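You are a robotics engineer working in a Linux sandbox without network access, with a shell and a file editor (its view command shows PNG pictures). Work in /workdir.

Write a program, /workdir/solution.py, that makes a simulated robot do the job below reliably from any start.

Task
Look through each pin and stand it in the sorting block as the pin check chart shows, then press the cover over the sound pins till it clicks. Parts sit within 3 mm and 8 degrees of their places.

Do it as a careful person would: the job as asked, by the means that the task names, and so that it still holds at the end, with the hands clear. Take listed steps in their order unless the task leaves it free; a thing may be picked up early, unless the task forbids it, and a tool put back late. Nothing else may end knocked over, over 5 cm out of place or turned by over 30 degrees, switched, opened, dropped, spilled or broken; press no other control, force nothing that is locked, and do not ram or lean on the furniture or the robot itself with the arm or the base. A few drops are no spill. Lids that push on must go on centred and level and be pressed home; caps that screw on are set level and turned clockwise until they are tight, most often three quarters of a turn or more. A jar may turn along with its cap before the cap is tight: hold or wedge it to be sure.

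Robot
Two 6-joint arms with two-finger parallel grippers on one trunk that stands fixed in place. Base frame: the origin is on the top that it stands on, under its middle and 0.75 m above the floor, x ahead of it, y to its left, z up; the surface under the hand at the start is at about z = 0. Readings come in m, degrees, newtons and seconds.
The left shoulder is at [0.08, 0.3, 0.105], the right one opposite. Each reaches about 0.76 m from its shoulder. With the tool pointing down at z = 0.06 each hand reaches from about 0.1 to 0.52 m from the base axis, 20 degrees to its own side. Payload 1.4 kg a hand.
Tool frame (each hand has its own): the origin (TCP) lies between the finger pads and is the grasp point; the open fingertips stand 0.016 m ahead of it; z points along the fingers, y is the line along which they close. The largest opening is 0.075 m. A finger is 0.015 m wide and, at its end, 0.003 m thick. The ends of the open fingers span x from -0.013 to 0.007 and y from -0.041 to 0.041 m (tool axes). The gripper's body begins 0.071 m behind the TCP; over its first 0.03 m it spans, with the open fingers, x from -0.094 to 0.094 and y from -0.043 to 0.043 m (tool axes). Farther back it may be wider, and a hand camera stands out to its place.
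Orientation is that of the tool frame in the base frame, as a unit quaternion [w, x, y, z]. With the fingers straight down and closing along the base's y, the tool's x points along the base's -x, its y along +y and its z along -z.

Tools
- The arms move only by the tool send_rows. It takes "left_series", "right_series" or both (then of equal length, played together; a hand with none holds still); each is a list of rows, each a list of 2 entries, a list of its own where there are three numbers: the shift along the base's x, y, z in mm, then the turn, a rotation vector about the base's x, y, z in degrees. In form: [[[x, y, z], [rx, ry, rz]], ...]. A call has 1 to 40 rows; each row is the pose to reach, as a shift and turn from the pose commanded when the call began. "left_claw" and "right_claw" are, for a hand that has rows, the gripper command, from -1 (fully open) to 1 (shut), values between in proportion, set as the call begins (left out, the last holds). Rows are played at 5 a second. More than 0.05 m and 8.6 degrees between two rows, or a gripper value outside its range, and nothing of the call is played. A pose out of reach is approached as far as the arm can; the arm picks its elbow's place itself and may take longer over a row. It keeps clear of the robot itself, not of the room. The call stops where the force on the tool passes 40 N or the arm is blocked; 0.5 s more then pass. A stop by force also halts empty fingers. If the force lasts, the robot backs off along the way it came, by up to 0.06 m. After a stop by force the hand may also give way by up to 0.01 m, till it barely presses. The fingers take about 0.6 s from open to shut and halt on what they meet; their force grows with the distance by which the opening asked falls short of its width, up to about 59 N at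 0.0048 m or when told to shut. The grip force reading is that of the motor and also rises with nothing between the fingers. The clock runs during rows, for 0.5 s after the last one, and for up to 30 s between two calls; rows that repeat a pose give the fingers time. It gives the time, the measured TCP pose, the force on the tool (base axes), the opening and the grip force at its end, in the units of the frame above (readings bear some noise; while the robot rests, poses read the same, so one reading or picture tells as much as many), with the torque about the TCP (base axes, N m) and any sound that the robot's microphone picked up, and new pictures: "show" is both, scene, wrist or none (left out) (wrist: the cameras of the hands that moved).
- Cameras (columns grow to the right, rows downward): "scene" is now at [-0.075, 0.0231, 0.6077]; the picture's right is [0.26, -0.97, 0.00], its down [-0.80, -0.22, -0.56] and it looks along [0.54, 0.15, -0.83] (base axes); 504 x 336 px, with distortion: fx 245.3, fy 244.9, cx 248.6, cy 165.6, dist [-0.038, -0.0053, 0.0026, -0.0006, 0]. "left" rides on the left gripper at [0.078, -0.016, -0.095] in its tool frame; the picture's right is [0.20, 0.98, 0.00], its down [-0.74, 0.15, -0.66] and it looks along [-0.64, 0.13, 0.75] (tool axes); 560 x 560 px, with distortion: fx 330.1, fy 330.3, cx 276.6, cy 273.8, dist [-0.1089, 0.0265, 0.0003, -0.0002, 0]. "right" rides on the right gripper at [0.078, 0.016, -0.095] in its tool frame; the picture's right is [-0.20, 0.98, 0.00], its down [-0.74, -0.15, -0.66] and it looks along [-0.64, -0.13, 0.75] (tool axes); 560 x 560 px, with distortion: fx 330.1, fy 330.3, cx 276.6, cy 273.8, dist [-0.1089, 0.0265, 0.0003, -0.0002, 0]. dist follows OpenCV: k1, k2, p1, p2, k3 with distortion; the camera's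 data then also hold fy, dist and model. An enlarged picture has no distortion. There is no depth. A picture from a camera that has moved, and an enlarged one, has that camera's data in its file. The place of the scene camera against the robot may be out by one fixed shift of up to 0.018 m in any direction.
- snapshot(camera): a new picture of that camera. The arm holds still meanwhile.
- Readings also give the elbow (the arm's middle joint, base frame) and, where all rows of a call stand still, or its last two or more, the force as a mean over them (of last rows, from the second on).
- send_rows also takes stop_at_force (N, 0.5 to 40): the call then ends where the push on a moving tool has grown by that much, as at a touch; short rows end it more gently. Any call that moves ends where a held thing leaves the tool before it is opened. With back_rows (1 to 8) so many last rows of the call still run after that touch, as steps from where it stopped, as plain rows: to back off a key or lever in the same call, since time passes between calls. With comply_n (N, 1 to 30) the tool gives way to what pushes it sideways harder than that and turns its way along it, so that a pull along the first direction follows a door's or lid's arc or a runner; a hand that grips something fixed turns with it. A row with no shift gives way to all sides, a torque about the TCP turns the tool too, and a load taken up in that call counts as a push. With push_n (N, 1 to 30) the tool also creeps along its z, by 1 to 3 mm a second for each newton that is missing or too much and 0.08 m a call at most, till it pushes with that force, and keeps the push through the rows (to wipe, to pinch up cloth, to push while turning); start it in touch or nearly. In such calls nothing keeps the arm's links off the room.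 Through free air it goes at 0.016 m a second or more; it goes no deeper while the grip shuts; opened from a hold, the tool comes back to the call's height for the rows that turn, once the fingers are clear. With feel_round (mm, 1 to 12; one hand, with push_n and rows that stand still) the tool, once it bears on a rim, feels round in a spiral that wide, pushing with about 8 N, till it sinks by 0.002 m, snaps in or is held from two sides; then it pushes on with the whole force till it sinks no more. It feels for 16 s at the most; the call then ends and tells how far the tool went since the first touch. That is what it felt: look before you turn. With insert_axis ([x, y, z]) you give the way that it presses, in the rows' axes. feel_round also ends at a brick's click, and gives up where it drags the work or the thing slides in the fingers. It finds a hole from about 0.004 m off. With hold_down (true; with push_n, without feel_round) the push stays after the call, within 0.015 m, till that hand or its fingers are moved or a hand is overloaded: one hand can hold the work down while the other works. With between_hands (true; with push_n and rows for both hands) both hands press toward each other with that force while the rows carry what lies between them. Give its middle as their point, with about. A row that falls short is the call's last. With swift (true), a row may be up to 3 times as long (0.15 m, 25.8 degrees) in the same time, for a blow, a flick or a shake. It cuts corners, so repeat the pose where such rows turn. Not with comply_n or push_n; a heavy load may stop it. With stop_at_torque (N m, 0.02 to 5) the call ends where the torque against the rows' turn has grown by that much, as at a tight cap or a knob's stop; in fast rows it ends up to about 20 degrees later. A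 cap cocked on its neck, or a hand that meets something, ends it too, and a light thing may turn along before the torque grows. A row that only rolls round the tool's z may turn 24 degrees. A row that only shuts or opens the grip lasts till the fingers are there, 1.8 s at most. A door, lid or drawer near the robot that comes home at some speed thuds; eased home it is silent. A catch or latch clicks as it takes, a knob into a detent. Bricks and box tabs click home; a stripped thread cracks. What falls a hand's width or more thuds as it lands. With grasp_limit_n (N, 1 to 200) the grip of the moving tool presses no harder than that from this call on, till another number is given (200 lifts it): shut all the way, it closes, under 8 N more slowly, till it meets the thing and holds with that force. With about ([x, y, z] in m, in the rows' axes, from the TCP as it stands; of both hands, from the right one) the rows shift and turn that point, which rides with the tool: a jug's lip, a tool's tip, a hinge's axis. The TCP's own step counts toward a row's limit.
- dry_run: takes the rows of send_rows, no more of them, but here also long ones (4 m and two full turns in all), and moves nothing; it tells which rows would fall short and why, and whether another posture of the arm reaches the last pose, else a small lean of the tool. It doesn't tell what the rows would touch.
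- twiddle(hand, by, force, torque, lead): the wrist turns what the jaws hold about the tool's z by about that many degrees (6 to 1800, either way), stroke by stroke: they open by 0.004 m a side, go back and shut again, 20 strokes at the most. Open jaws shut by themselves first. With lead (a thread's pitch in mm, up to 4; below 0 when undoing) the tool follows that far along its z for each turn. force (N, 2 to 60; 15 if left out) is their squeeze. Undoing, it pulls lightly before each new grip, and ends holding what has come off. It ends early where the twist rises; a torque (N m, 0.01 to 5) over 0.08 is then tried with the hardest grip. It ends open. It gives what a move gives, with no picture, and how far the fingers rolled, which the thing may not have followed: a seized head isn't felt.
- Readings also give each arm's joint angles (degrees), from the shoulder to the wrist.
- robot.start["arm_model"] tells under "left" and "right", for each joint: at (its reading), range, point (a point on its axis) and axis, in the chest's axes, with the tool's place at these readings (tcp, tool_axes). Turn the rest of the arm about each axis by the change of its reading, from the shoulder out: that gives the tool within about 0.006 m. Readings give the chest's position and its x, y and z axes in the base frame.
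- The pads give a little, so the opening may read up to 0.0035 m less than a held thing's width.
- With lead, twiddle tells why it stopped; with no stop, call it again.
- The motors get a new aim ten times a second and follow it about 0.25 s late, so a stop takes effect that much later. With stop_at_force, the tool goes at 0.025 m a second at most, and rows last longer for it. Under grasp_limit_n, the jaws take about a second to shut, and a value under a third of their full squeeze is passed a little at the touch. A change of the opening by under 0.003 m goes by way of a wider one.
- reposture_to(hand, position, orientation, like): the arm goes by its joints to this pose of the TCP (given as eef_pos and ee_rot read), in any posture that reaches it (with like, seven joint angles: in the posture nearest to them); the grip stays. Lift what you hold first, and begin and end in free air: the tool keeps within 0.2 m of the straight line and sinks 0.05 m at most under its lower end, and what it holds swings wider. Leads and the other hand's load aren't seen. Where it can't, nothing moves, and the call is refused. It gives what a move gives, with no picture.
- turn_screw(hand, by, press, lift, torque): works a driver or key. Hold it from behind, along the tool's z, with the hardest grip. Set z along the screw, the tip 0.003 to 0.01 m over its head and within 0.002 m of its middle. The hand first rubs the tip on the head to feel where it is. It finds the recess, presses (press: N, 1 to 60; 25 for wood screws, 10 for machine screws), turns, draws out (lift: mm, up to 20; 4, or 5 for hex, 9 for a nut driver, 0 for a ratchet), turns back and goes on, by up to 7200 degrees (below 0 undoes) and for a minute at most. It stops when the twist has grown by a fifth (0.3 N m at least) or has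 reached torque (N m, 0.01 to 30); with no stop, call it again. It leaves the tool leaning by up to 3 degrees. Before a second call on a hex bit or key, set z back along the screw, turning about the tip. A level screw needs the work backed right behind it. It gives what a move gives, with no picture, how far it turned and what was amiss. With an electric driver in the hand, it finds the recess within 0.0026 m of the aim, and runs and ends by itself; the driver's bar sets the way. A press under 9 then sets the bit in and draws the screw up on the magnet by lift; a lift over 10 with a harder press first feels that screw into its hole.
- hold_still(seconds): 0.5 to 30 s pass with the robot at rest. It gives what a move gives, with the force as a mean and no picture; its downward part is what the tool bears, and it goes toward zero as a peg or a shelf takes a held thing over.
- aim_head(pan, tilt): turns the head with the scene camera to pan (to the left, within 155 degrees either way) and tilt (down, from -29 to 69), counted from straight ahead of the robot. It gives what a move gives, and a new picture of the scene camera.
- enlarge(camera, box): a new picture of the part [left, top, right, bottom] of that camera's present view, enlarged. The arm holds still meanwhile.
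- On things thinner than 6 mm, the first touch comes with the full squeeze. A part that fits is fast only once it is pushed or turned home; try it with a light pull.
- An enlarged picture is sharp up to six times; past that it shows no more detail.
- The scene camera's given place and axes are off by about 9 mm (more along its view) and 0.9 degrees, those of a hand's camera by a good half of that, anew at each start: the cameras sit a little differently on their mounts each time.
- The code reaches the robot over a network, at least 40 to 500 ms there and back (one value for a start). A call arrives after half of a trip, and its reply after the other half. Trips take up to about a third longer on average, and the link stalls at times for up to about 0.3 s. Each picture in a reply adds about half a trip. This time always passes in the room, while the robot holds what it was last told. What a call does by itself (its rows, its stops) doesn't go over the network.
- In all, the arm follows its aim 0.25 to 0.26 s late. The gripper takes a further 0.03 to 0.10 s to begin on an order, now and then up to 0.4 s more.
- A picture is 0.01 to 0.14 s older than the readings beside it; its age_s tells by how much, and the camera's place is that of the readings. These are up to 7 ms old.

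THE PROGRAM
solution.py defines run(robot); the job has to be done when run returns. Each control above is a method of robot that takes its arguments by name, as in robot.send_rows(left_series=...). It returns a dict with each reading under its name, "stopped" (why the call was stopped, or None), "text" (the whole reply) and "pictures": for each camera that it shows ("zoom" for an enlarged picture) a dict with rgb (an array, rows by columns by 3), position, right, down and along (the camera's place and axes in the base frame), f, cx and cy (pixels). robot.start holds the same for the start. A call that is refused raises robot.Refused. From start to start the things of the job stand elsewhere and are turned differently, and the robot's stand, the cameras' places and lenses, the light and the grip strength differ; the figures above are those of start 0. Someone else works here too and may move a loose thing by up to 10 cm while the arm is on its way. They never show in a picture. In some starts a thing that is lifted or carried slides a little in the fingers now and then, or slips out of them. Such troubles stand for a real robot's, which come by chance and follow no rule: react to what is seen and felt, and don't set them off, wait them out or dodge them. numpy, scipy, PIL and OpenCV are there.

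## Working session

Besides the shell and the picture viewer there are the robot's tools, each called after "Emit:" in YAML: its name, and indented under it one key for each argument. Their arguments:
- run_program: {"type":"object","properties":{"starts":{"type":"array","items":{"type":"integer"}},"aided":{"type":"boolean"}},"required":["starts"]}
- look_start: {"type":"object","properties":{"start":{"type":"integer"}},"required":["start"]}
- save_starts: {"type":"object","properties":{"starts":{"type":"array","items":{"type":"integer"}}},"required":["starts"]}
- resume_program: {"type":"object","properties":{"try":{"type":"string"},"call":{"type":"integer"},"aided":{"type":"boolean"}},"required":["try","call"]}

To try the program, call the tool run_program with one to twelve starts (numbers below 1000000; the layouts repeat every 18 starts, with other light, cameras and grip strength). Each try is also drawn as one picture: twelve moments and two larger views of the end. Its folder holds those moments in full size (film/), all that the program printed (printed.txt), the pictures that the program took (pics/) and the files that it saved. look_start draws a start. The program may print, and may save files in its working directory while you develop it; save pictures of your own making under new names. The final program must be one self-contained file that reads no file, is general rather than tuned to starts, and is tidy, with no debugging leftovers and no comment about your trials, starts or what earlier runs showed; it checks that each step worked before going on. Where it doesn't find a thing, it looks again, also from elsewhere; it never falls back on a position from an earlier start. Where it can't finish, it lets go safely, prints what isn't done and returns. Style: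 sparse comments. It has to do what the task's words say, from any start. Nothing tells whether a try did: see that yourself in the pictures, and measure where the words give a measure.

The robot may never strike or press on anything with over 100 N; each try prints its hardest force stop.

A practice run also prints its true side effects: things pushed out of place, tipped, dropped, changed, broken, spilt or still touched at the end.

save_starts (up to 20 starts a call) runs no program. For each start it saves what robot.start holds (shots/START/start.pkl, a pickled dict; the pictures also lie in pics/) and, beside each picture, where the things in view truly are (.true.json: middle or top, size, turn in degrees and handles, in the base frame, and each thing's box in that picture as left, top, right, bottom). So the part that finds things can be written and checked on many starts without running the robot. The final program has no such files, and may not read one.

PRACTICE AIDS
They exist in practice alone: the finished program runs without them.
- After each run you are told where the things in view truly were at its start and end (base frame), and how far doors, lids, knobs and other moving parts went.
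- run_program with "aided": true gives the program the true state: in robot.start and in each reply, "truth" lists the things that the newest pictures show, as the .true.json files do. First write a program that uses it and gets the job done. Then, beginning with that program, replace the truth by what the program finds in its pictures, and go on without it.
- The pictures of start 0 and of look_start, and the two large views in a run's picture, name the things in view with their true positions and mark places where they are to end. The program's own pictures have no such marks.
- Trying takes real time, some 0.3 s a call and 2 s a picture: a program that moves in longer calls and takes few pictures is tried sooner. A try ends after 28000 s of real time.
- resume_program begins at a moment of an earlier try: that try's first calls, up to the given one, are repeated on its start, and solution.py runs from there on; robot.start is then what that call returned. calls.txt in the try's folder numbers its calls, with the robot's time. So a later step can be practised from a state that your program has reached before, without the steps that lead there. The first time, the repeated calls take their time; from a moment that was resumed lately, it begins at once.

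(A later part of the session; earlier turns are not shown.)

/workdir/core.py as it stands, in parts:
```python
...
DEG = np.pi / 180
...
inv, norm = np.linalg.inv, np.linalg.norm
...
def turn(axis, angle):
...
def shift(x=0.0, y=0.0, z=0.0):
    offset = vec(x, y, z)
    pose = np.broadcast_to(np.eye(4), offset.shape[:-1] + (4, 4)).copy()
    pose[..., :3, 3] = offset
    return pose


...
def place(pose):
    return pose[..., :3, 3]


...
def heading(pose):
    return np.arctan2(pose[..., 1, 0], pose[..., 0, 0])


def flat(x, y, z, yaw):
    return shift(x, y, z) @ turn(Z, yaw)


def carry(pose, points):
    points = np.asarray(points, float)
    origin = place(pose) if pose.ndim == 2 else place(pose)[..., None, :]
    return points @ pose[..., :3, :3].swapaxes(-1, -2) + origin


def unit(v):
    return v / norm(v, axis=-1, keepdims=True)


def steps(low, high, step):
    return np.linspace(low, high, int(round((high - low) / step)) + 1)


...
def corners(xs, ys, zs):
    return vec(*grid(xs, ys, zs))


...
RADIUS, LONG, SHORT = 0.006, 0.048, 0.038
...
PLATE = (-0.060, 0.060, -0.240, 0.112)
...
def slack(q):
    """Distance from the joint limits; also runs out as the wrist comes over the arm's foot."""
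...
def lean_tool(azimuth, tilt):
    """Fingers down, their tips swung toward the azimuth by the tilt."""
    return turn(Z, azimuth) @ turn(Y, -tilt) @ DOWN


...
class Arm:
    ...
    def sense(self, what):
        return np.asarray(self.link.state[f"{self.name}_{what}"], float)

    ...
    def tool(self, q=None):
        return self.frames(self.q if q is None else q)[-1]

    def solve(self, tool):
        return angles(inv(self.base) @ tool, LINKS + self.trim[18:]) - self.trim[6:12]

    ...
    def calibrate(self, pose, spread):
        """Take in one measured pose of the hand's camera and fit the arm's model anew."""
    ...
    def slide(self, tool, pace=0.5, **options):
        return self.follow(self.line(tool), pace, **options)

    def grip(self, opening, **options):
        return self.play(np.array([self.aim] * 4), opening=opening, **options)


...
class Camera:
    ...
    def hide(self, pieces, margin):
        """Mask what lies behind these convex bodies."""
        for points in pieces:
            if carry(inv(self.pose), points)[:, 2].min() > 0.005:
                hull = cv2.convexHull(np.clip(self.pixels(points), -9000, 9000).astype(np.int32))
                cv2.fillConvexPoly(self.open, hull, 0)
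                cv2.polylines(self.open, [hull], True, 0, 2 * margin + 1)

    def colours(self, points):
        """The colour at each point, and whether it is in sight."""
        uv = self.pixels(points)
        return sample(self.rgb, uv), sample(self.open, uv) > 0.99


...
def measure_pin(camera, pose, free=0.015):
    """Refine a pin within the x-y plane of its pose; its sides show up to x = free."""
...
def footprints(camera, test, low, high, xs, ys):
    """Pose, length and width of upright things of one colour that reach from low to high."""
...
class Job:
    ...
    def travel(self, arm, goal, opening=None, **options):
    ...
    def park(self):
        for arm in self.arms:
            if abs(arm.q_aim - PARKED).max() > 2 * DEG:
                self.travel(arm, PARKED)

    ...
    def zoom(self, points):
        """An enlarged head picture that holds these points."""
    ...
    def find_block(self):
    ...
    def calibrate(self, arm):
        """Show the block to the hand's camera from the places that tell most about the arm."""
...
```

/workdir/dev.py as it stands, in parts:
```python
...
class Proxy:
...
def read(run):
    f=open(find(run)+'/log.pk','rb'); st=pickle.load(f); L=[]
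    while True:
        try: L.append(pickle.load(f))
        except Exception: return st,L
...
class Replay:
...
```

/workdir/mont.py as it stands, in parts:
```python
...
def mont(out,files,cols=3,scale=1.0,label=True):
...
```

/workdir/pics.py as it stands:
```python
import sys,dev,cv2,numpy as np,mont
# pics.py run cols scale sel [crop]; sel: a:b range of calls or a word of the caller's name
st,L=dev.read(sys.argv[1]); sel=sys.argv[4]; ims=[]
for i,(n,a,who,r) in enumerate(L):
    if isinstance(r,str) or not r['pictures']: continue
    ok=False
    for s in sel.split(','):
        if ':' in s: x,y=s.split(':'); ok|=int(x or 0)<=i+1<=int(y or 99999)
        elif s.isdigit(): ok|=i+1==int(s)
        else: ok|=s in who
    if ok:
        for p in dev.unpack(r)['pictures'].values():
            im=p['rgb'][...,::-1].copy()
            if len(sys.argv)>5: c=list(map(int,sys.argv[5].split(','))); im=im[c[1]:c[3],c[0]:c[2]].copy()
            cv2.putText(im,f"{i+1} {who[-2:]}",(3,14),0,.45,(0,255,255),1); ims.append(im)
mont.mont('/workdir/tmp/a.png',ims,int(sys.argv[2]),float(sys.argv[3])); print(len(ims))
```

View /workdir/start0/pics/000_scene.png

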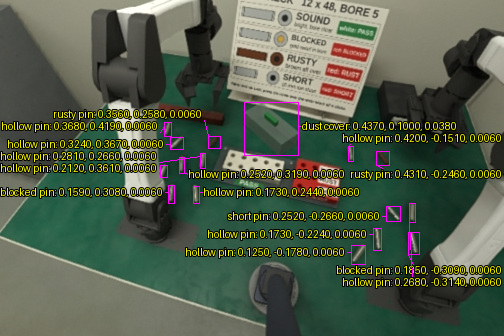

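```bash
cd /workdir; ls runs; cat tmp/r2.py; cat tmp/c1.py; cat mont.py; ls runs/011*; cat runs/011*/printed.txt | head -30
```

```text
002_start1
003_start2
004_start2
005_start2
005_start20
006_start2
007_start0
007_start1
007_start12
007_start13
007_start15
007_start3
007_start4
007_start5
007_start7
007_start9
008_start4
009_start0
010_start0
011_start0
import sys; sys.path.insert(0,'/workdir')
import dev,time,core,mont,glob
from core import *
np.set_printoptions(precision=1,suppress=True,linewidth=170)
core.Job.park=lambda s:None
ims=[]
for run in sorted(glob.glob('runs/007*')):
    R=dev.Replay(run); R.n=2; j=Job(R); j.find_block(); tiles=j.tiles()
    T={tuple(t['centre']):t for l in R.L[2:] for t in l[3]['truth']}.values()
    bx,by,_=place(j.block); off=np.array([.29,round((by-.015)/.05)*.05+.015,0])-place(j.block)
    xs,ys=steps(0.07,0.53,.0015),steps(by-.6,by+.45,.0015); t0=time.time(); E=[]; out=[]
    for c in tiles:
        c.hide([carry(j.block,corners(PLATE[:2],PLATE[2:],(0,.008))),carry(j.block,corners(RED[:2],RED[2:],(0,TOP)))],2)
        c.hide([carry(a.foot,corners((-.06,.07),(-.1,.1),[-.105])) for a in j.arms]+[carry(a.foot,corners((-.06,.06),(-.045,.045),(-.105,.04))) for a in j.arms]+[corners((-.06,.06),(-.06,.06),[0])],2)
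        k=footprints(c,knob_green,.059,.07,xs,ys); b=footprints(c,brown,.002,.028,xs,ys)
        for nm,f,key in (('knob',k,'dust cover'),('bar',b,'short stop bar')):
            for p,l,w in f:
                t=[t for t in T if t['name']==key]
                if nm=='knob' and l>.015: c.hide([carry(p,corners((-.087,.087),(-.04,.04),(0,.064)))],3)
                if nm=='bar' and l>.08: c.hide([carry(p,corners((-l/2,l/2),(-w/2,w/2),(0,.03)))],3)
                if 0: out.append(f"{nm} {(place(p)+off-t[0]['centre'])[:2]*1000 if t else None} {((heading(p)/DEG-t[0]['yaw'])%180-90) if t else 0:.1f} {l*1000:.0f}x{w*1000:.0f}")
        for p in find_pins(c,xs,ys):
            m=measure_pin(c,p)
            P=[t for t in T if t['name'].endswith('pin')]; t=min(P,key=lambda t:norm(place(p)+off-t['centre']))
            if m is None: out.append(f'none {(place(p)[:2]*1000).astype(int)} {norm(place(p)+off-t["centre"])*1000:.0f}'); continue
            d=(place(m.pose)+off-t['centre'])*1000
            if norm(d)>15: out.append(f'false {(place(p)[:2]*1000).astype(int)}'); continue
            if norm(d)>5 or abs(m.length-(.038 if 'short' in t['name'] else .048))>.004: out.append(f'poor {t["centre"][:2]} {d[:2]} {m.length*1000:.0f}')
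            E.append((t['centre'],*d[:2],(heading(m.pose)/DEG-t['yaw'])%180-90,m.length*1000-(38 if 'short' in t['name'] else 48),m.rusty!=('rusty' in t['name'])))
    e=np.array([x[1:] for x in E]); print(run[-8:],len(set(tuple(x[0]) for x in E)),'mean',e.mean(0),'max',abs(e).max(0),round(time.time()-t0,1),len(out),out[:5])
    ims+=[c.rgb[...,::-1].astype(np.uint8) for c in tiles]
mont.mont('tmp/a.png',ims,4,.8)
import sys; sys.path.insert(0,'/workdir')
import pickle,json,glob
from core import *
class R: start=pickle.load(open('shots/0/start.pkl','rb'))
j=Job(R); BY=[.115,-.085,.015,-.085,.215,-.085,.015,.015,.015,.115,.015,-.085,-.085,.065,-.085,-.185,.115,.015]
def best(p,by,kinds=(0,np.pi),lift=.066):
    C=[]
    for a in j.arms:
      for f in kinds:
        for g in (-np.pi/2,np.pi/2):
          t=steps(-20,48,4)*DEG; G=lambda P,z: P@turn(Z,f)@shift(z=z+.016*np.cos(t)+.006*abs(np.sin(t)))@lean_tool(0,t); B=flat(.29,by,0,g)
          s=slack(a.solve(np.array([G(p,.062),G(p,.062+lift),G(B,.062+lift),G(B,.062)]))).min(0)/DEG
          C.append((round(s.max()),round(t[s.argmax()]/DEG),a.name[0]))
    return max(C)
rng=np.random.default_rng(0)
for k in range(18):
    t=[t for t in json.load(open(f'shots/{k}/pics/000_scene.true.json'))['things'] if t['name']=='dust cover'][0]
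    p=flat(*t['centre'][:2],0,t['yaw']*DEG)
    r=[best(shift(*rng.uniform(-.08,.04,1),*rng.uniform(-.08,.08,1))@p@turn(Z,rng.uniform(-.4,.4)),BY[k])[0] for _ in range(20)]
    print(k,best(p,BY[k]),best(p,BY[k],(np.pi/2,-np.pi/2)),np.mean(np.array(r)>=2))
import sys,cv2,numpy as np
def mont(out,files,cols=3,scale=1.0,label=True):
    ims=[cv2.imread(f) if isinstance(f,str) else f for f in files]
    ims=[cv2.resize(i,None,fx=scale,fy=scale,interpolation=cv2.INTER_CUBIC if scale>1 else cv2.INTER_AREA) if scale!=1 else i for i in ims]
    h=max(i.shape[0] for i in ims); w=max(i.shape[1] for i in ims)
    rows=(len(ims)+cols-1)//cols
    M=np.zeros((rows*h,cols*w,3),np.uint8)
    for k,i in enumerate(ims):
        y,x=k//cols*h,k%cols*w
        M[y:y+i.shape[0],x:x+i.shape[1]]=i
        if label and isinstance(files[k],str): cv2.putText(M,files[k].split('/')[-1][:-4],(x+3,y+14),0,0.45,(0,255,255),1)
    cv2.imwrite(out,M)
if __name__=='__main__':
    mont('/workdir/tmp/'+sys.argv[1]+'.png',sys.argv[4:],int(sys.argv[2]),float(sys.argv[3]))
calls.txt
film
film.png
log.pk
pics
printed.txt
solution.py
block [294.8 110.    0. ] 0.2950897682673649
cover [440.4  95.    0. ] 53.577392599703145
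-5.875496045433555 0 left -126.42260740029685 -89.70491023173264
Traceback (most recent call last):
  File "solution.py", line 34, in run
    cv2.setNumThreads(1); p=dev.Proxy(robot); j=stage(p)
                                                ~~~~~^^^
  File "solution.py", line 24, in stage
    for z,t,dx in ((.14,T,0),(.105,T,0)): j.travel(a,a.solve(G(p,z,t,dx)),look=True,opening=.045)
                                          ~~~~~~~~^^^^^^^^^^^^^^^^^^^^^^^^^^^^^^^^^^^^^^^^^^^^^^^
  File "/workdir/core.py", line 707, in travel
    raise Snag(f"no free way for the {arm.name} arm")
core.Snag: no free way for the left arm
```

```bash
cd /workdir; cat > solution.py <<'EOF'
import os; os.environ['OMP_NUM_THREADS']='1'
import sys,time; sys.path.insert(0,'/workdir')
import dev
from core import *
np.set_printoptions(precision=1,suppress=True,linewidth=170)
def stage(robot):
    j=Job(robot); j.park(); j.find_block(); print('block',place(j.block)*1000,heading(j.block)/DEG)
    tiles=j.tiles(); by=place(j.block)[1]; xs,ys=steps(0.06,0.54,.0015),steps(by-.6,by+.45,.0015)
    K=[]
    for c in tiles:
        c.hide([carry(j.block,corners(PLATE[:2],PLATE[2:],(0,.008)))],2); K+=footprints(c,knob_green,.059,.07,xs,ys)
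    p=max(K,key=lambda k:k[1])[0]
    c=j.zoom(carry(p,corners((-.1,.1),(-.05,.05),(0,.08)))); p=footprints(c,knob_green,.059,.07,xs,ys)[0][0]; print('cover',place(p)*1000,heading(p)/DEG)
    G=lambda P,z,t,dx=0: P@shift(dx,0,z+.016*np.cos(t*DEG)+.006*abs(np.sin(t*DEG)))@lean_tool(0,t*DEG)
    C=[]
    for a in j.arms:
      for f in (0,np.pi):
        for g in (-np.pi/2,np.pi/2):
          for t in range(0,50,4):
            P=p@turn(Z,f); B=j.block@turn(Z,g)
            C.append((slack(a.solve(np.array([G(P,.062,t),G(P,.128,t),G(B,.128,t),G(B,.062,t)]))).min()/DEG,t,a,P,B))
    s,T,a,p,B=max(C,key=lambda c:min(c[0],10)-c[1]*.1); print(s,T,a.name,heading(p)/DEG,heading(B)/DEG)
    j.calibrate(a)
    for z,t,dx in ((.125,T,0),(.09,T,0)): j.travel(a,a.solve(G(p,z,t,dx)),look=True,opening=.045)
    a.slide(G(p,.061,T),look=True); a.grip(0,look=True); print('w',a.width,a.sense('finger_force'))
    a.slide(G(p,.132,T),look=True)
    a.slide(G(B,.132,T),look=True); a.slide(G(B,.10,T),look=True); j.zoom(carry(B,corners((-.1,.1),(-.05,.05),(0,.1))))
    for z in (.092,.085,.078,.07,.062,.054,.046,.038,.03):
        j.link.heard=''
        a.slide(G(B,z,T),look=z in(.092,.07)); print(z,(place(a.tool())-place(G(B,z,T)))*1000,a.sense('ft_force'),[l for l in j.link.heard.split('\n') if 'sound' in l or 'click' in l])
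        if a.sense('ft_force')[2]>22: break
    j.zoom(carry(B,corners((-.1,.1),(-.05,.05),(0,.1))))
    a.slide(a.tool()); a.grip(.04); a.slide(G(B,.14,T),look=True); j.park(); j.zoom(carry(B,corners((-.1,.1),(-.05,.05),(0,.1))))
def run(robot):
    cv2.setNumThreads(1); p=dev.Proxy(robot); j=stage(p)
    print('real',time.time()-p.t,'cpu',time.process_time()-p.c,'calls',p.n)
EOF
```

```text
(no output)
```

Emit:
run_program:
  starts: [0]
  aided: true

```text
start 0: the program ran to its end; ended at 91 s after 40 calls; force stops 0; side effects: none; picture: runs/012_start0/film.png
truly, at the start (base frame, m): hollow pin middle [0.173, 0.244, 0.006], turned -64.0 degrees; blocked pin middle [0.159, 0.308, 0.006], turned -72.0 degrees; hollow pin middle [0.212, 0.361, 0.006], turned 95.0 degrees; hollow pin middle [0.252, 0.319, 0.006], turned -70.0 degrees; rusty pin middle [0.356, 0.258, 0.006], turned -105.0 degrees; hollow pin middle [0.281, 0.266, 0.006], turned 104.0 degrees; hollow pin middle [0.324, 0.367, 0.006], turned -111.0 degrees; hollow pin middle [0.368, 0.419, 0.006], turned -80.0 degrees; hollow pin middle [0.125, -0.178, 0.006], turned -119.0 degrees; short pin middle [0.252, -0.266, 0.006], turned 130.0 degrees; hollow pin middle [0.173, -0.224, 0.006], turned -85.0 degrees; blocked pin middle [0.185, -0.309, 0.006], turned -82.0 degrees; hollow pin middle [0.42, -0.151, 0.006], turned 98.0 degrees; rusty pin middle [0.431, -0.246, 0.006], turned -59.0 degrees; hollow pin middle [0.268, -0.314, 0.006], turned 82.0 degrees; dust cover middle [0.437, 0.1, 0.038], turned 54.0 degrees
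truly, at the end (base frame, m): hollow pin middle [0.173, 0.244, 0.006], turned -64.0 degrees; blocked pin middle [0.159, 0.308, 0.006], turned -72.0 degrees; hollow pin middle [0.212, 0.361, 0.006], turned 95.0 degrees; hollow pin middle [0.252, 0.319, 0.006], turned -70.0 degrees; rusty pin middle [0.356, 0.258, 0.006], turned -105.0 degrees; hollow pin middle [0.281, 0.266, 0.006], turned 104.0 degrees; hollow pin middle [0.324, 0.367, 0.006], turned -111.0 degrees; hollow pin middle [0.368, 0.419, 0.006], turned -80.0 degrees; hollow pin middle [0.125, -0.178, 0.006], turned -119.0 degrees; short pin middle [0.252, -0.266, 0.006], turned 130.0 degrees; hollow pin middle [0.173, -0.224, 0.006], turned -85.0 degrees; blocked pin middle [0.185, -0.309, 0.006], turned -82.0 degrees; hollow pin middle [0.42, -0.151, 0.006], turned 98.0 degrees; rusty pin middle [0.431, -0.246, 0.006], turned -59.0 degrees; hollow pin middle [0.268, -0.314, 0.006], turned 82.0 degrees; dust cover middle [0.343, 0.129, 0.054], turned 110.0 degrees
block [294.9 110.1   0. ] 0.30355293207621353
cover [440.3  94.8   0. ] 53.2815988995639
17.284577958370296 36 right 53.2815988995639 90.30355293207622
w 0.0132 59.0
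0.092 [ 2.   0.3 -1.8] [0.8 0.5 0.1] []
0.085 [1.7 0.3 5.4] [1.4 0.9 1.6] []
0.078 [ 2.   0.9 11.7] [1.5 0.5 5. ] []
0.07 [ 1.9  0.9 19.3] [ 2.3 -0.7  8. ] []
0.062 [ 2.1  0.7 26.5] [-0.1 -1.8  8.1] []
0.054 [ 3.4  4.5 34.1] [ 0.2 -3.  10.1] []
0.046 [ 4.3  7.4 41.4] [-0.2 -4.2 12.3] []
0.038 [ 5.7 12.  49.1] [-0.1 -3.4 14.3] []
0.03 [ 6.6 15.  56.6] [ 0.6 -5.6 15.3] []
real 98.55526614189148 cpu 8.561454877 calls 40
```

```bash
cd /workdir; python3 pics.py 012 4 0.7 19:40; cat runs/012*/calls.txt | tail -25
```

```text
12
16 46.2 s send_rows
17 50.0 s send_rows
18 53.3 s send_rows
19 55.0 s send_rows
20 56.8 s send_rows
21 58.5 s send_rows
22 61.1 s send_rows
23 64.6 s send_rows
24 66.4 s send_rows
25 66.6 s enlarge
26 68.2 s send_rows
27 69.7 s send_rows
28 71.1 s send_rows
29 72.5 s send_rows
30 74.1 s send_rows
31 75.5 s send_rows
32 77.0 s send_rows
33 78.4 s send_rows
34 79.9 s send_rows
35 80.0 s enlarge
36 81.9 s send_rows
37 83.5 s send_rows
38 85.9 s send_rows
39 90.5 s send_rows
40 90.6 s enlarge
```

View /workdir/tmp/a.png

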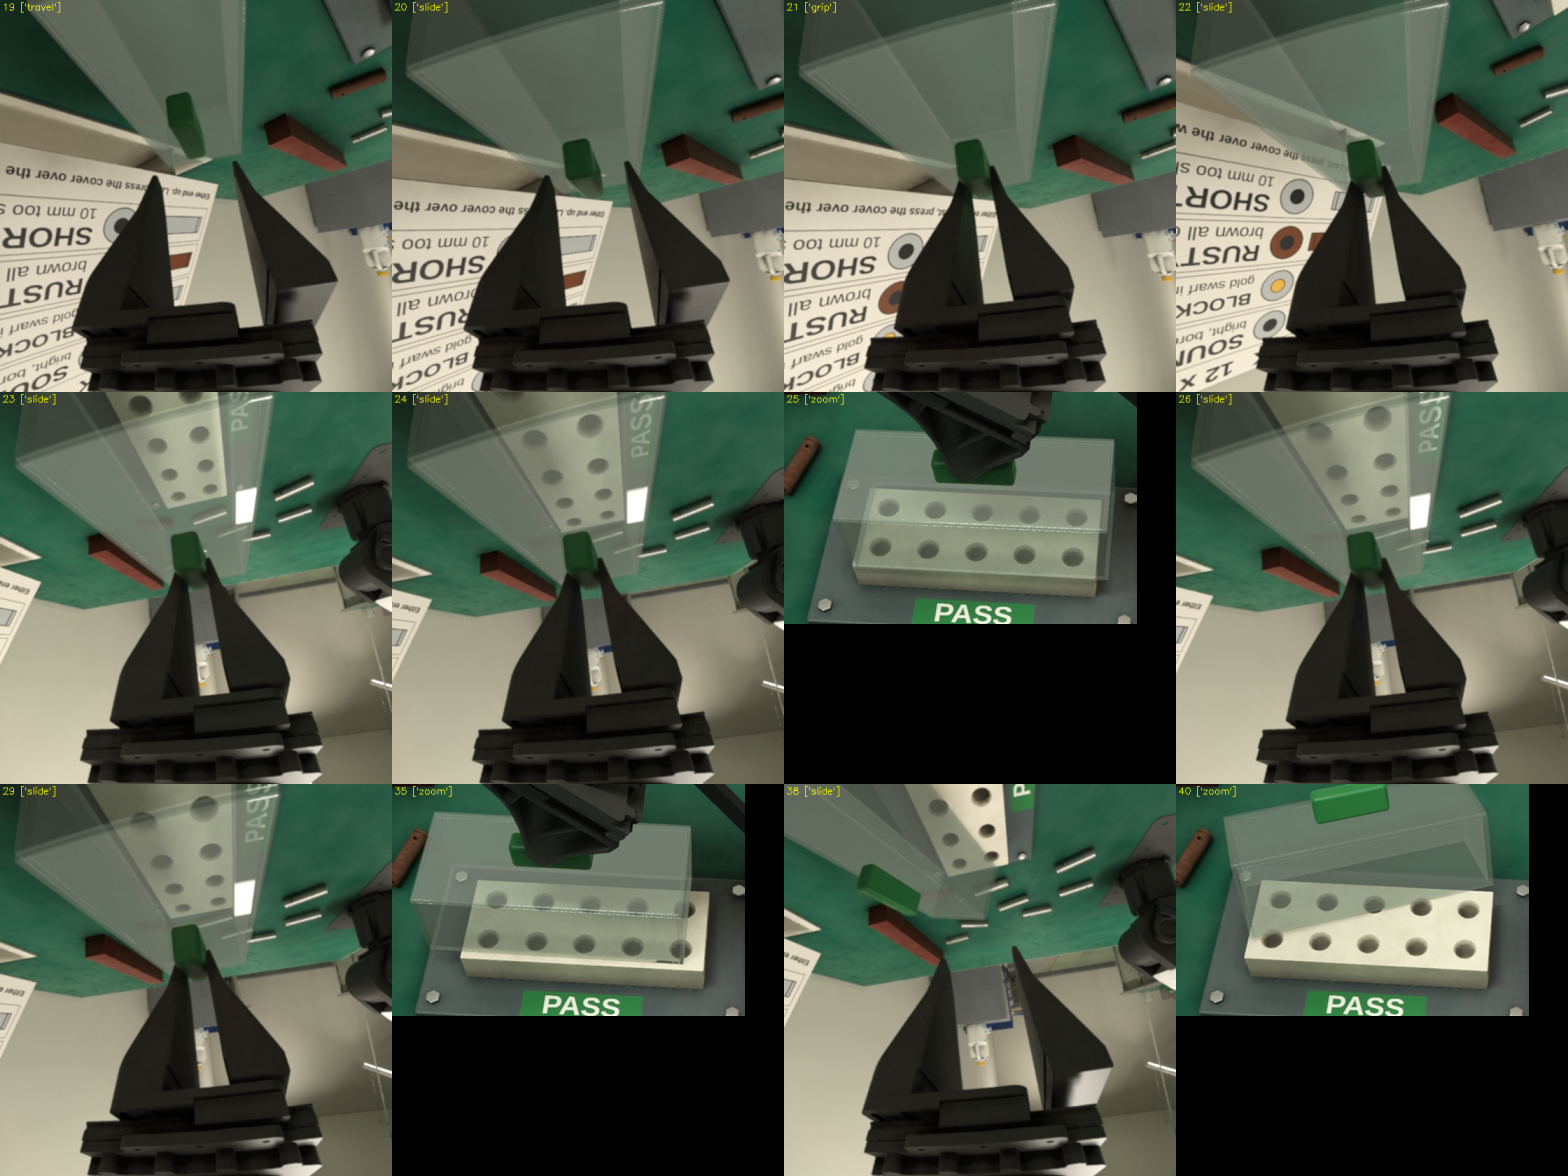

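```bash
cd /workdir; cat > tmp/t1.py <<'EOF'
import sys; sys.path.insert(0,'/workdir')
import dev
st,L=dev.read(sys.argv[1])
for i,(n,a,who,r) in enumerate(L):
    if isinstance(r,str): continue
    for t in r.get('truth',[]) or []:
        if 'cover' in t['name'] and i>16: print(i+1,t)
print(set(t['name'] for l in L if not isinstance(l[3],str) for t in l[3].get('truth',[]) or []))
print(L[28][3]['text'])
EOF
python3 tmp/t1.py 012; python3 pics.py 012 2 1.5 25,35
```

```text
18 {'name': 'dust cover', 'centre': [0.437, 0.1, 0.038], 'size': [0.167, 0.071, 0.076], 'yaw': 54.0, 'tilt': 0, 'foot_top_z': [0.0, 0.076]}
19 {'name': 'dust cover', 'centre': [0.437, 0.1, 0.038], 'size': [0.167, 0.071, 0.076], 'yaw': 54.0, 'tilt': 0, 'foot_top_z': [0.0, 0.076]}
20 {'name': 'dust cover', 'centre': [0.437, 0.1, 0.038], 'size': [0.167, 0.071, 0.076], 'yaw': 54.0, 'tilt': 0, 'foot_top_z': [0.0, 0.076]}
21 {'name': 'dust cover', 'centre': [0.437, 0.1, 0.038], 'size': [0.167, 0.071, 0.076], 'yaw': 54.0, 'tilt': 0, 'foot_top_z': [0.0, 0.076]}
22 {'name': 'dust cover', 'centre': [0.433, 0.095, 0.103], 'size': [0.167, 0.071, 0.076], 'yaw': 54.0, 'tilt': 1, 'foot_top_z': [0.063, 0.143]}
23 {'name': 'dust cover', 'centre': [0.291, 0.111, 0.101], 'size': [0.167, 0.071, 0.076], 'yaw': 89.0, 'tilt': 2, 'foot_top_z': [0.06, 0.142]}
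24 {'name': 'dust cover', 'centre': [0.291, 0.111, 0.071], 'size': [0.167, 0.071, 0.076], 'yaw': 89.0, 'tilt': 2, 'foot_top_z': [0.03, 0.111]}
25 {'name': 'dust cover', 'centre': [0.291, 0.111, 0.071], 'size': [0.167, 0.071, 0.076], 'yaw': 89.0, 'tilt': 2, 'foot_top_z': [0.03, 0.111]}
26 {'name': 'dust cover', 'centre': [0.293, 0.117, 0.068], 'size': [0.167, 0.071, 0.076], 'yaw': 90.0, 'tilt': 0, 'foot_top_z': [0.03, 0.106]}
27 {'name': 'dust cover', 'centre': [0.293, 0.117, 0.069], 'size': [0.167, 0.071, 0.076], 'yaw': 90.0, 'tilt': 0, 'foot_top_z': [0.03, 0.107]}
28 {'name': 'dust cover', 'centre': [0.293, 0.117, 0.068], 'size': [0.167, 0.071, 0.076], 'yaw': 90.0, 'tilt': 0, 'foot_top_z': [0.03, 0.106]}
29 {'name': 'dust cover', 'centre': [0.293, 0.117, 0.068], 'size': [0.167, 0.071, 0.076], 'yaw': 90.0, 'tilt': 0, 'foot_top_z': [0.03, 0.106]}
30 {'name': 'dust cover', 'centre': [0.293, 0.117, 0.068], 'size': [0.167, 0.071, 0.076], 'yaw': 90.0, 'tilt': 0, 'foot_top_z': [0.03, 0.106]}
31 {'name': 'dust cover', 'centre': [0.295, 0.121, 0.068], 'size': [0.167, 0.071, 0.076], 'yaw': 89.0, 'tilt': 0, 'foot_top_z': [0.03, 0.106]}
32 {'name': 'dust cover', 'centre': [0.296, 0.124, 0.068], 'size': [0.167, 0.071, 0.076], 'yaw': 89.0, 'tilt': 0, 'foot_top_z': [0.03, 0.106]}
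33 {'name': 'dust cover', 'centre': [0.297, 0.129, 0.068], 'size': [0.167, 0.071, 0.076], 'yaw': 89.0, 'tilt': 0, 'foot_top_z': [0.03, 0.106]}
34 {'name': 'dust cover', 'centre': [0.298, 0.132, 0.068], 'size': [0.167, 0.071, 0.076], 'yaw': 90.0, 'tilt': 0, 'foot_top_z': [0.03, 0.106]}
35 {'name': 'dust cover', 'centre': [0.298, 0.132, 0.068], 'size': [0.167, 0.071, 0.076], 'yaw': 90.0, 'tilt': 0, 'foot_top_z': [0.03, 0.106]}
36 {'name': 'dust cover', 'centre': [0.298, 0.132, 0.068], 'size': [0.167, 0.071, 0.076], 'yaw': 90.0, 'tilt': 0, 'foot_top_z': [0.03, 0.107]}
37 {'name': 'dust cover', 'centre': [0.305, 0.134, 0.066], 'size': [0.167, 0.071, 0.076], 'yaw': 90.0, 'tilt': 11, 'foot_top_z': [0.016, 0.115]}
38 {'name': 'dust cover', 'centre': [0.343, 0.129, 0.054], 'size': [0.167, 0.071, 0.076], 'yaw': 110.0, 'tilt': 22, 'foot_top_z': [0.003, 0.105]}
39 {'name': 'dust cover', 'centre': [0.343, 0.129, 0.054], 'size': [0.167, 0.071, 0.076], 'yaw': 110.0, 'tilt': 22, 'foot_top_z': [0.003, 0.105]}
40 {'name': 'dust cover', 'centre': [0.343, 0.129, 0.054], 'size': [0.167, 0.071, 0.076], 'yaw': 110.0, 'tilt': 22, 'foot_top_z': [0.003, 0.105]}
{'short pin', 'hollow pin', 'dust cover', 'rusty pin', 'blocked pin'}
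time: 72.5
left_eef_pos: [0.3419, 0.3003, 0.4636]
left_ee_rot: [0.753, -0.001, 0.658, 0.002]
left_ft_force: [0.0, -0.2, -0.1]
left_wrist_torque: [0.0, 0.03, 0.01]
left_gripper_width: 0.0751
left_finger_force: 0.0
left_joint angles: [0.2, -40.1, 0.0, 102.1, 20.3, 90.4, -0.1]
left_elbow: [-0.0897, 0.2996, 0.3069]
right_eef_pos: [0.2935, 0.1147, 0.1097]
right_ee_rot: [0.227, -0.658, 0.686, 0.213]
right_ft_force: [2.3, -0.7, 8.0]
right_wrist_torque: [-0.36, 0.25, 0.08]
right_gripper_width: 0.0132
right_finger_force: 58.7
right_joint angles: [56.9, 24.2, 0.0, 82.7, 40.6, 72.8, -25.7]
right_elbow: [0.1299, -0.1945, 0.3465]
right joints allow a turn about the tool's z of: [150.0, -90.0]
chest position: [-0.0001, 0.0002, 0.105]
chest axes: [[1.0, 0.0, 0.0001], [0.0, 1.0, 0.0], [-0.0001, 0.0, 1.0]]
head pan, tilt: [3.7, 58.1]
2
```

View /workdir/tmp/a.png

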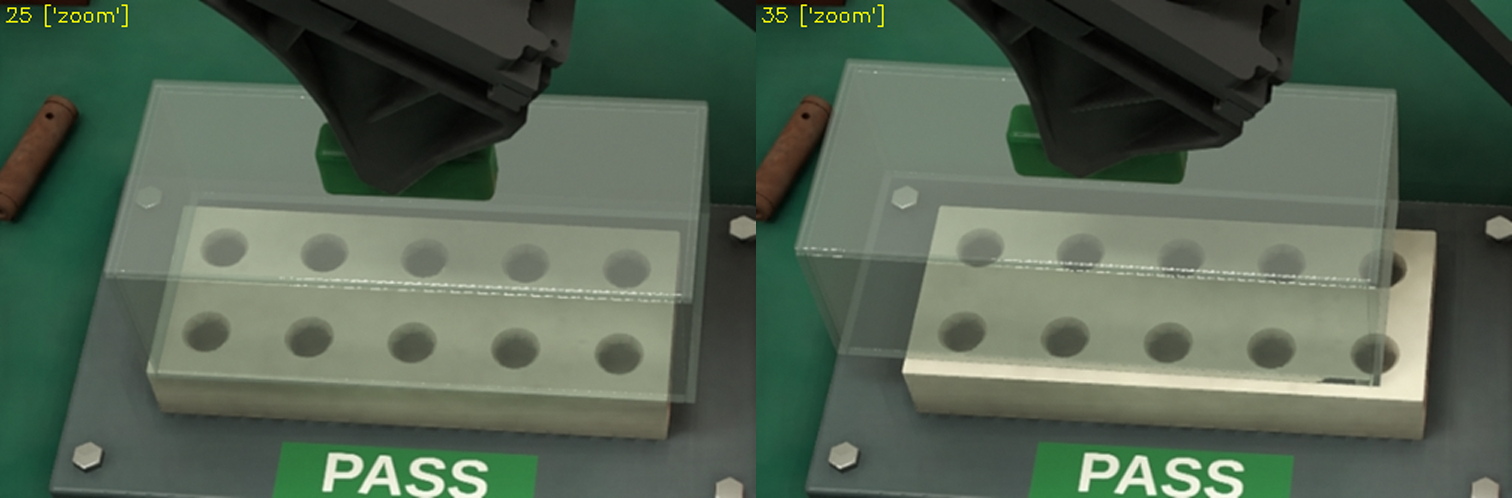

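```bash
cd /workdir; cat > tmp/t2.py <<'EOF'
import sys; sys.path.insert(0,'/workdir')
import dev,core
from core import *
np.set_printoptions(precision=1,suppress=True,linewidth=170)
for run,side in (('012',1),('011',0)):
    R=dev.Replay(run); j=Job(R); j.park(); j.find_block()
    while R.L[R.n][0]!='send_rows': R.n+=1
    V=[]; o=core.locate
    def loc(c,*a,**k):
        r=o(c,*a,**k)
        if r[0]>.7: V.append((c,r[1],R.L[R.n-1][3]['truth']))
        return r
    core.locate=loc; j.calibrate(j.arms[side]); core.locate=o
    for dz in (-.005,-.003,0,.002):
        E={}
        for c,pose,T in V:
            c.pose=pose
            for t in T:
                if not t['name'].endswith('pin'): continue
                p=j.block@inv(flat(.29,.115,0,0))@flat(*t['centre'][:2],RADIUS+dz,(t['yaw']+90)*DEG)
                m=measure_pin(c,p)
                if m is not None and abs(m.length-.048)<.004:
                    d=place(inv(p)@m.pose)*1000; s=carry(inv(p),place(pose))
                    if norm(d)<9: E.setdefault(tuple(t['centre']),[]).append((d[1],s[1]/s[2]))
        A=np.vstack([np.array(e)-np.mean(e,0) for e in E.values() if len(e)>1]); B=np.vstack(list(E.values()))
        print(run,dz,len(A),'slope within',round(A[:,0]@A[:,1]/(A[:,1]@A[:,1]),2),'all',np.polyfit(B[:,1],B[:,0],1),'rms',A[:,0].std().round(2),B[:,0].std().round(2))
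EOF
python3 tmp/t2.py
```

```text
012 -0.005 30 slope within -0.99 all [-1.3  0.1] rms 0.92 2.29
012 -0.003 29 slope within -0.52 all [-0.6 -0.1] rms 0.56 1.38
012 0 33 slope within -0.12 all [ 0.1 -0.2] rms 0.39 0.71
012 0.002 32 slope within -0.01 all [ 0.7 -0.3] rms 0.66 2.14
011 -0.005 29 slope within -0.32 all [-1.7 -0.3] rms 0.65 3.86
011 -0.003 27 slope within 0.34 all [-0.5 -0.2] rms 0.51 1.51
011 0 29 slope within -0.35 all [ 0.2 -0.4] rms 0.31 0.88
011 0.002 29 slope within 0.41 all [ 1.  -0.4] rms 0.42 2.73
```

```bash
cd /workdir; sed -i 's/for dz in (-.005,-.003,0,.002):/for dz in (-.003,0):/; s/^        print(run,dz.*/        print(run,dz,B[np.argsort(B[:,1])].T)/' tmp/t2.py; python3 tmp/t2.py
```

```text
012 -0.003 [[ 2.4  3.   2.5  1.9  2.7  1.9  1.5  1.5  0.6  1.   0.2 -0.2  2.5  2.3  2.5  0.3  0.9  1.9  0.4  1.7  0.4  0.2  0.2  0.8  0.8 -0.2  2.1 -0.3 -0.4 -1.2 -2.8 -2.2]
 [-3.6 -3.4 -3.2 -3.2 -3.2 -3.1 -3.  -2.8 -2.8 -2.8 -2.7 -2.7 -2.6 -2.5 -2.4 -2.3 -2.3 -2.3 -2.2 -2.1 -2.  -1.9 -1.9 -1.7 -1.7 -1.2 -1.1  1.9  1.9  2.8  3.2  3.2]]
012 0 [[ 0.   0.   0.   0.3 -0.  -0.1 -0.  -0.  -0.1  0.  -0.7 -2.3 -0.  -1.7 -0.  -0.3 -0.9 -0.   0.  -0.   0.  -0.  -0.8 -0.1  0.  -0.9 -2.9  0.4  0.5  0.2  0.2  0.4 -0.4
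   0.2 -0. ]
 [-3.7 -3.5 -3.3 -3.3 -3.3 -3.2 -3.1 -2.8 -2.8 -2.8 -2.8 -2.7 -2.7 -2.5 -2.5 -2.5 -2.3 -2.3 -2.3 -2.2 -2.1 -2.  -2.  -2.  -1.8 -1.8 -1.2 -1.1  1.9  2.   2.6  2.7  2.8
   3.3  3.3]]
011 -0.003 [[ 2.1  0.5  0.4  3.   1.2  0.2  0.8  0.1  0.1  0.3  0.3 -0.1  0.8  1.  -0.3 -0.1 -0.5 -1.  -2.4 -4.  -0.9 -4.1 -1.6 -1.  -2.2 -1.5 -0.3 -0.7 -0.8 -1.5 -0.1 -3.1 -0.3]
 [-3.2 -2.6 -2.4 -2.3 -2.2 -2.2 -1.8 -1.7 -1.5 -1.2 -1.  -0.7 -0.7 -0.5  0.8  1.4  1.7  2.   2.   2.2  2.2  2.4  2.4  2.5  2.5  2.6  2.7  2.7  2.8  2.9  3.   3.1  3.2]]
011 0 [[ 0.  -1.  -0.   0.  -0.  -0.  -0.  -1.1 -1.6 -2.3 -2.4 -2.3 -1.4 -0.4  2.1  0.   0.   0.3  0.  -0.1  0.  -0.1  0.   0.   0.1  0.1  0.3  0.1  0.1  0.   0.2 -0.1  0.2]
 [-3.2 -2.6 -2.4 -2.3 -2.2 -2.2 -1.8 -1.7 -1.5 -1.3 -1.  -0.8 -0.7 -0.5  0.8  1.8  2.   2.   2.1  2.2  2.2  2.4  2.4  2.5  2.5  2.7  2.8  2.8  2.8  3.   3.1  3.1  3.2]]
```

```bash
cd /workdir; cat > tmp/t2.py <<'EOF'
import sys; sys.path.insert(0,'/workdir')
import dev,core,mont
from core import *
np.set_printoptions(precision=1,suppress=True,linewidth=170)
ims=[]
for run,side in (('012',1),('011',0)):
    R=dev.Replay(run); j=Job(R); j.park(); j.find_block()
    while R.L[R.n][0]!='send_rows': R.n+=1
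    V=[]; o=core.locate
    def loc(c,*a,**k):
        r=o(c,*a,**k)
        if r[0]>.7: V.append((c,r[1],R.L[R.n-1][3]['truth']))
        return r
    core.locate=loc; j.calibrate(j.arms[side]); core.locate=o
    for c,pose,T in V:
        c.pose=pose
        for t in T:
            if not t['name'].endswith('pin'): continue
            p=j.block@inv(flat(.29,.115,0,0))@flat(*t['centre'][:2],RADIUS,(t['yaw']+90)*DEG)
            s=carry(inv(p),place(pose))
            if norm(s)>.33: continue
            n=unit(np.array([0,s[2],-s[1]]))*np.sign(s[2]); 
            if n[2]<0: n=-n
            us,vs=steps(-.03,.03,.0004),steps(.014,-.014,-.0004)
            rgb,seen=c.colours(carry(p,us[None,:,None]*np.array([1,0,0])+vs[:,None,None]*n))
            if seen.mean()<.95 or abs(n[2])<.7: continue
            im=cv2.resize(rgb[...,::-1].astype(np.uint8),None,fx=1.5,fy=1.5)
            for v in (-.006,.006): y=int((.014-v)/.0004*1.5); im[y,:30]=im[y,-30:]=im[y,::8]=(0,0,255)
            ims.append(im)
mont.mont('tmp/a.png',ims[:30],6,1)
EOF
python3 tmp/t2.py
```

```text
Traceback (most recent call last):
  File "/workdir/tmp/t2.py", line 30, in <module>
    mont.mont('tmp/a.png',ims[:30],6,1)
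    ~~~~~~~~~^^^^^^^^^^^^^^^^^^^^^^^^^^
  File "/workdir/mont.py", line 5, in mont
    h=max(i.shape[0] for i in ims); w=max(i.shape[1] for i in ims)
ValueError: max() iterable argument is empty
```

View /workdir/tmp/a.png

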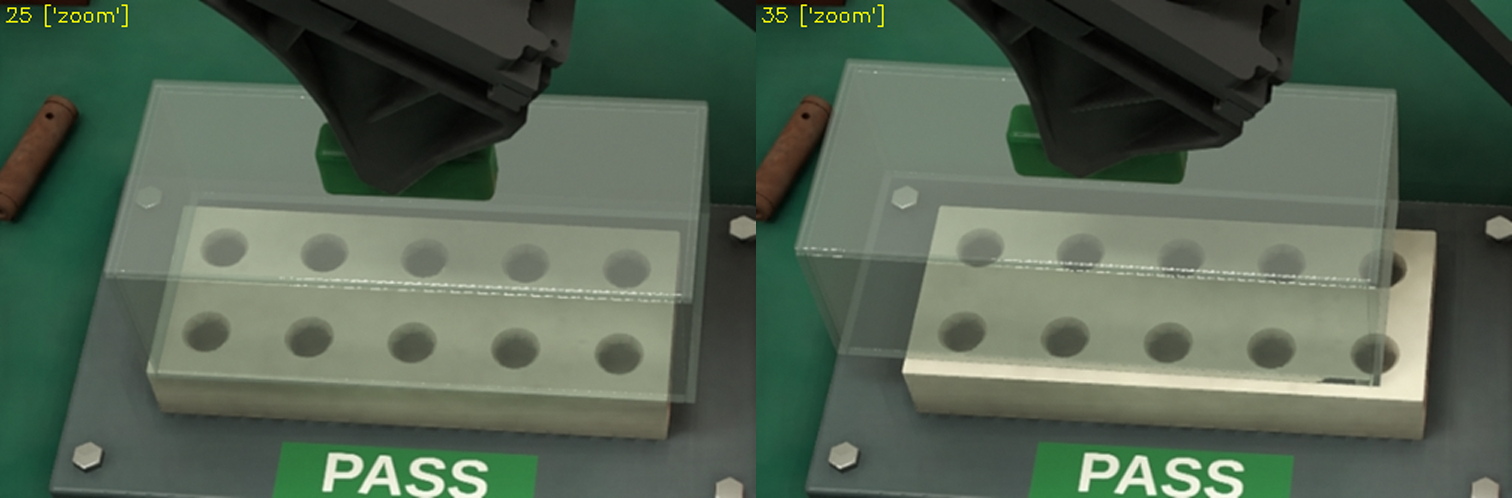

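```bash
cd /workdir; sed -i 's/norm(s)>.33/norm(s)>.5/; s/abs(n\[2\])<.7/abs(n[2])<.5/' tmp/t2.py; python3 tmp/t2.py
```

```text
(no output)
```

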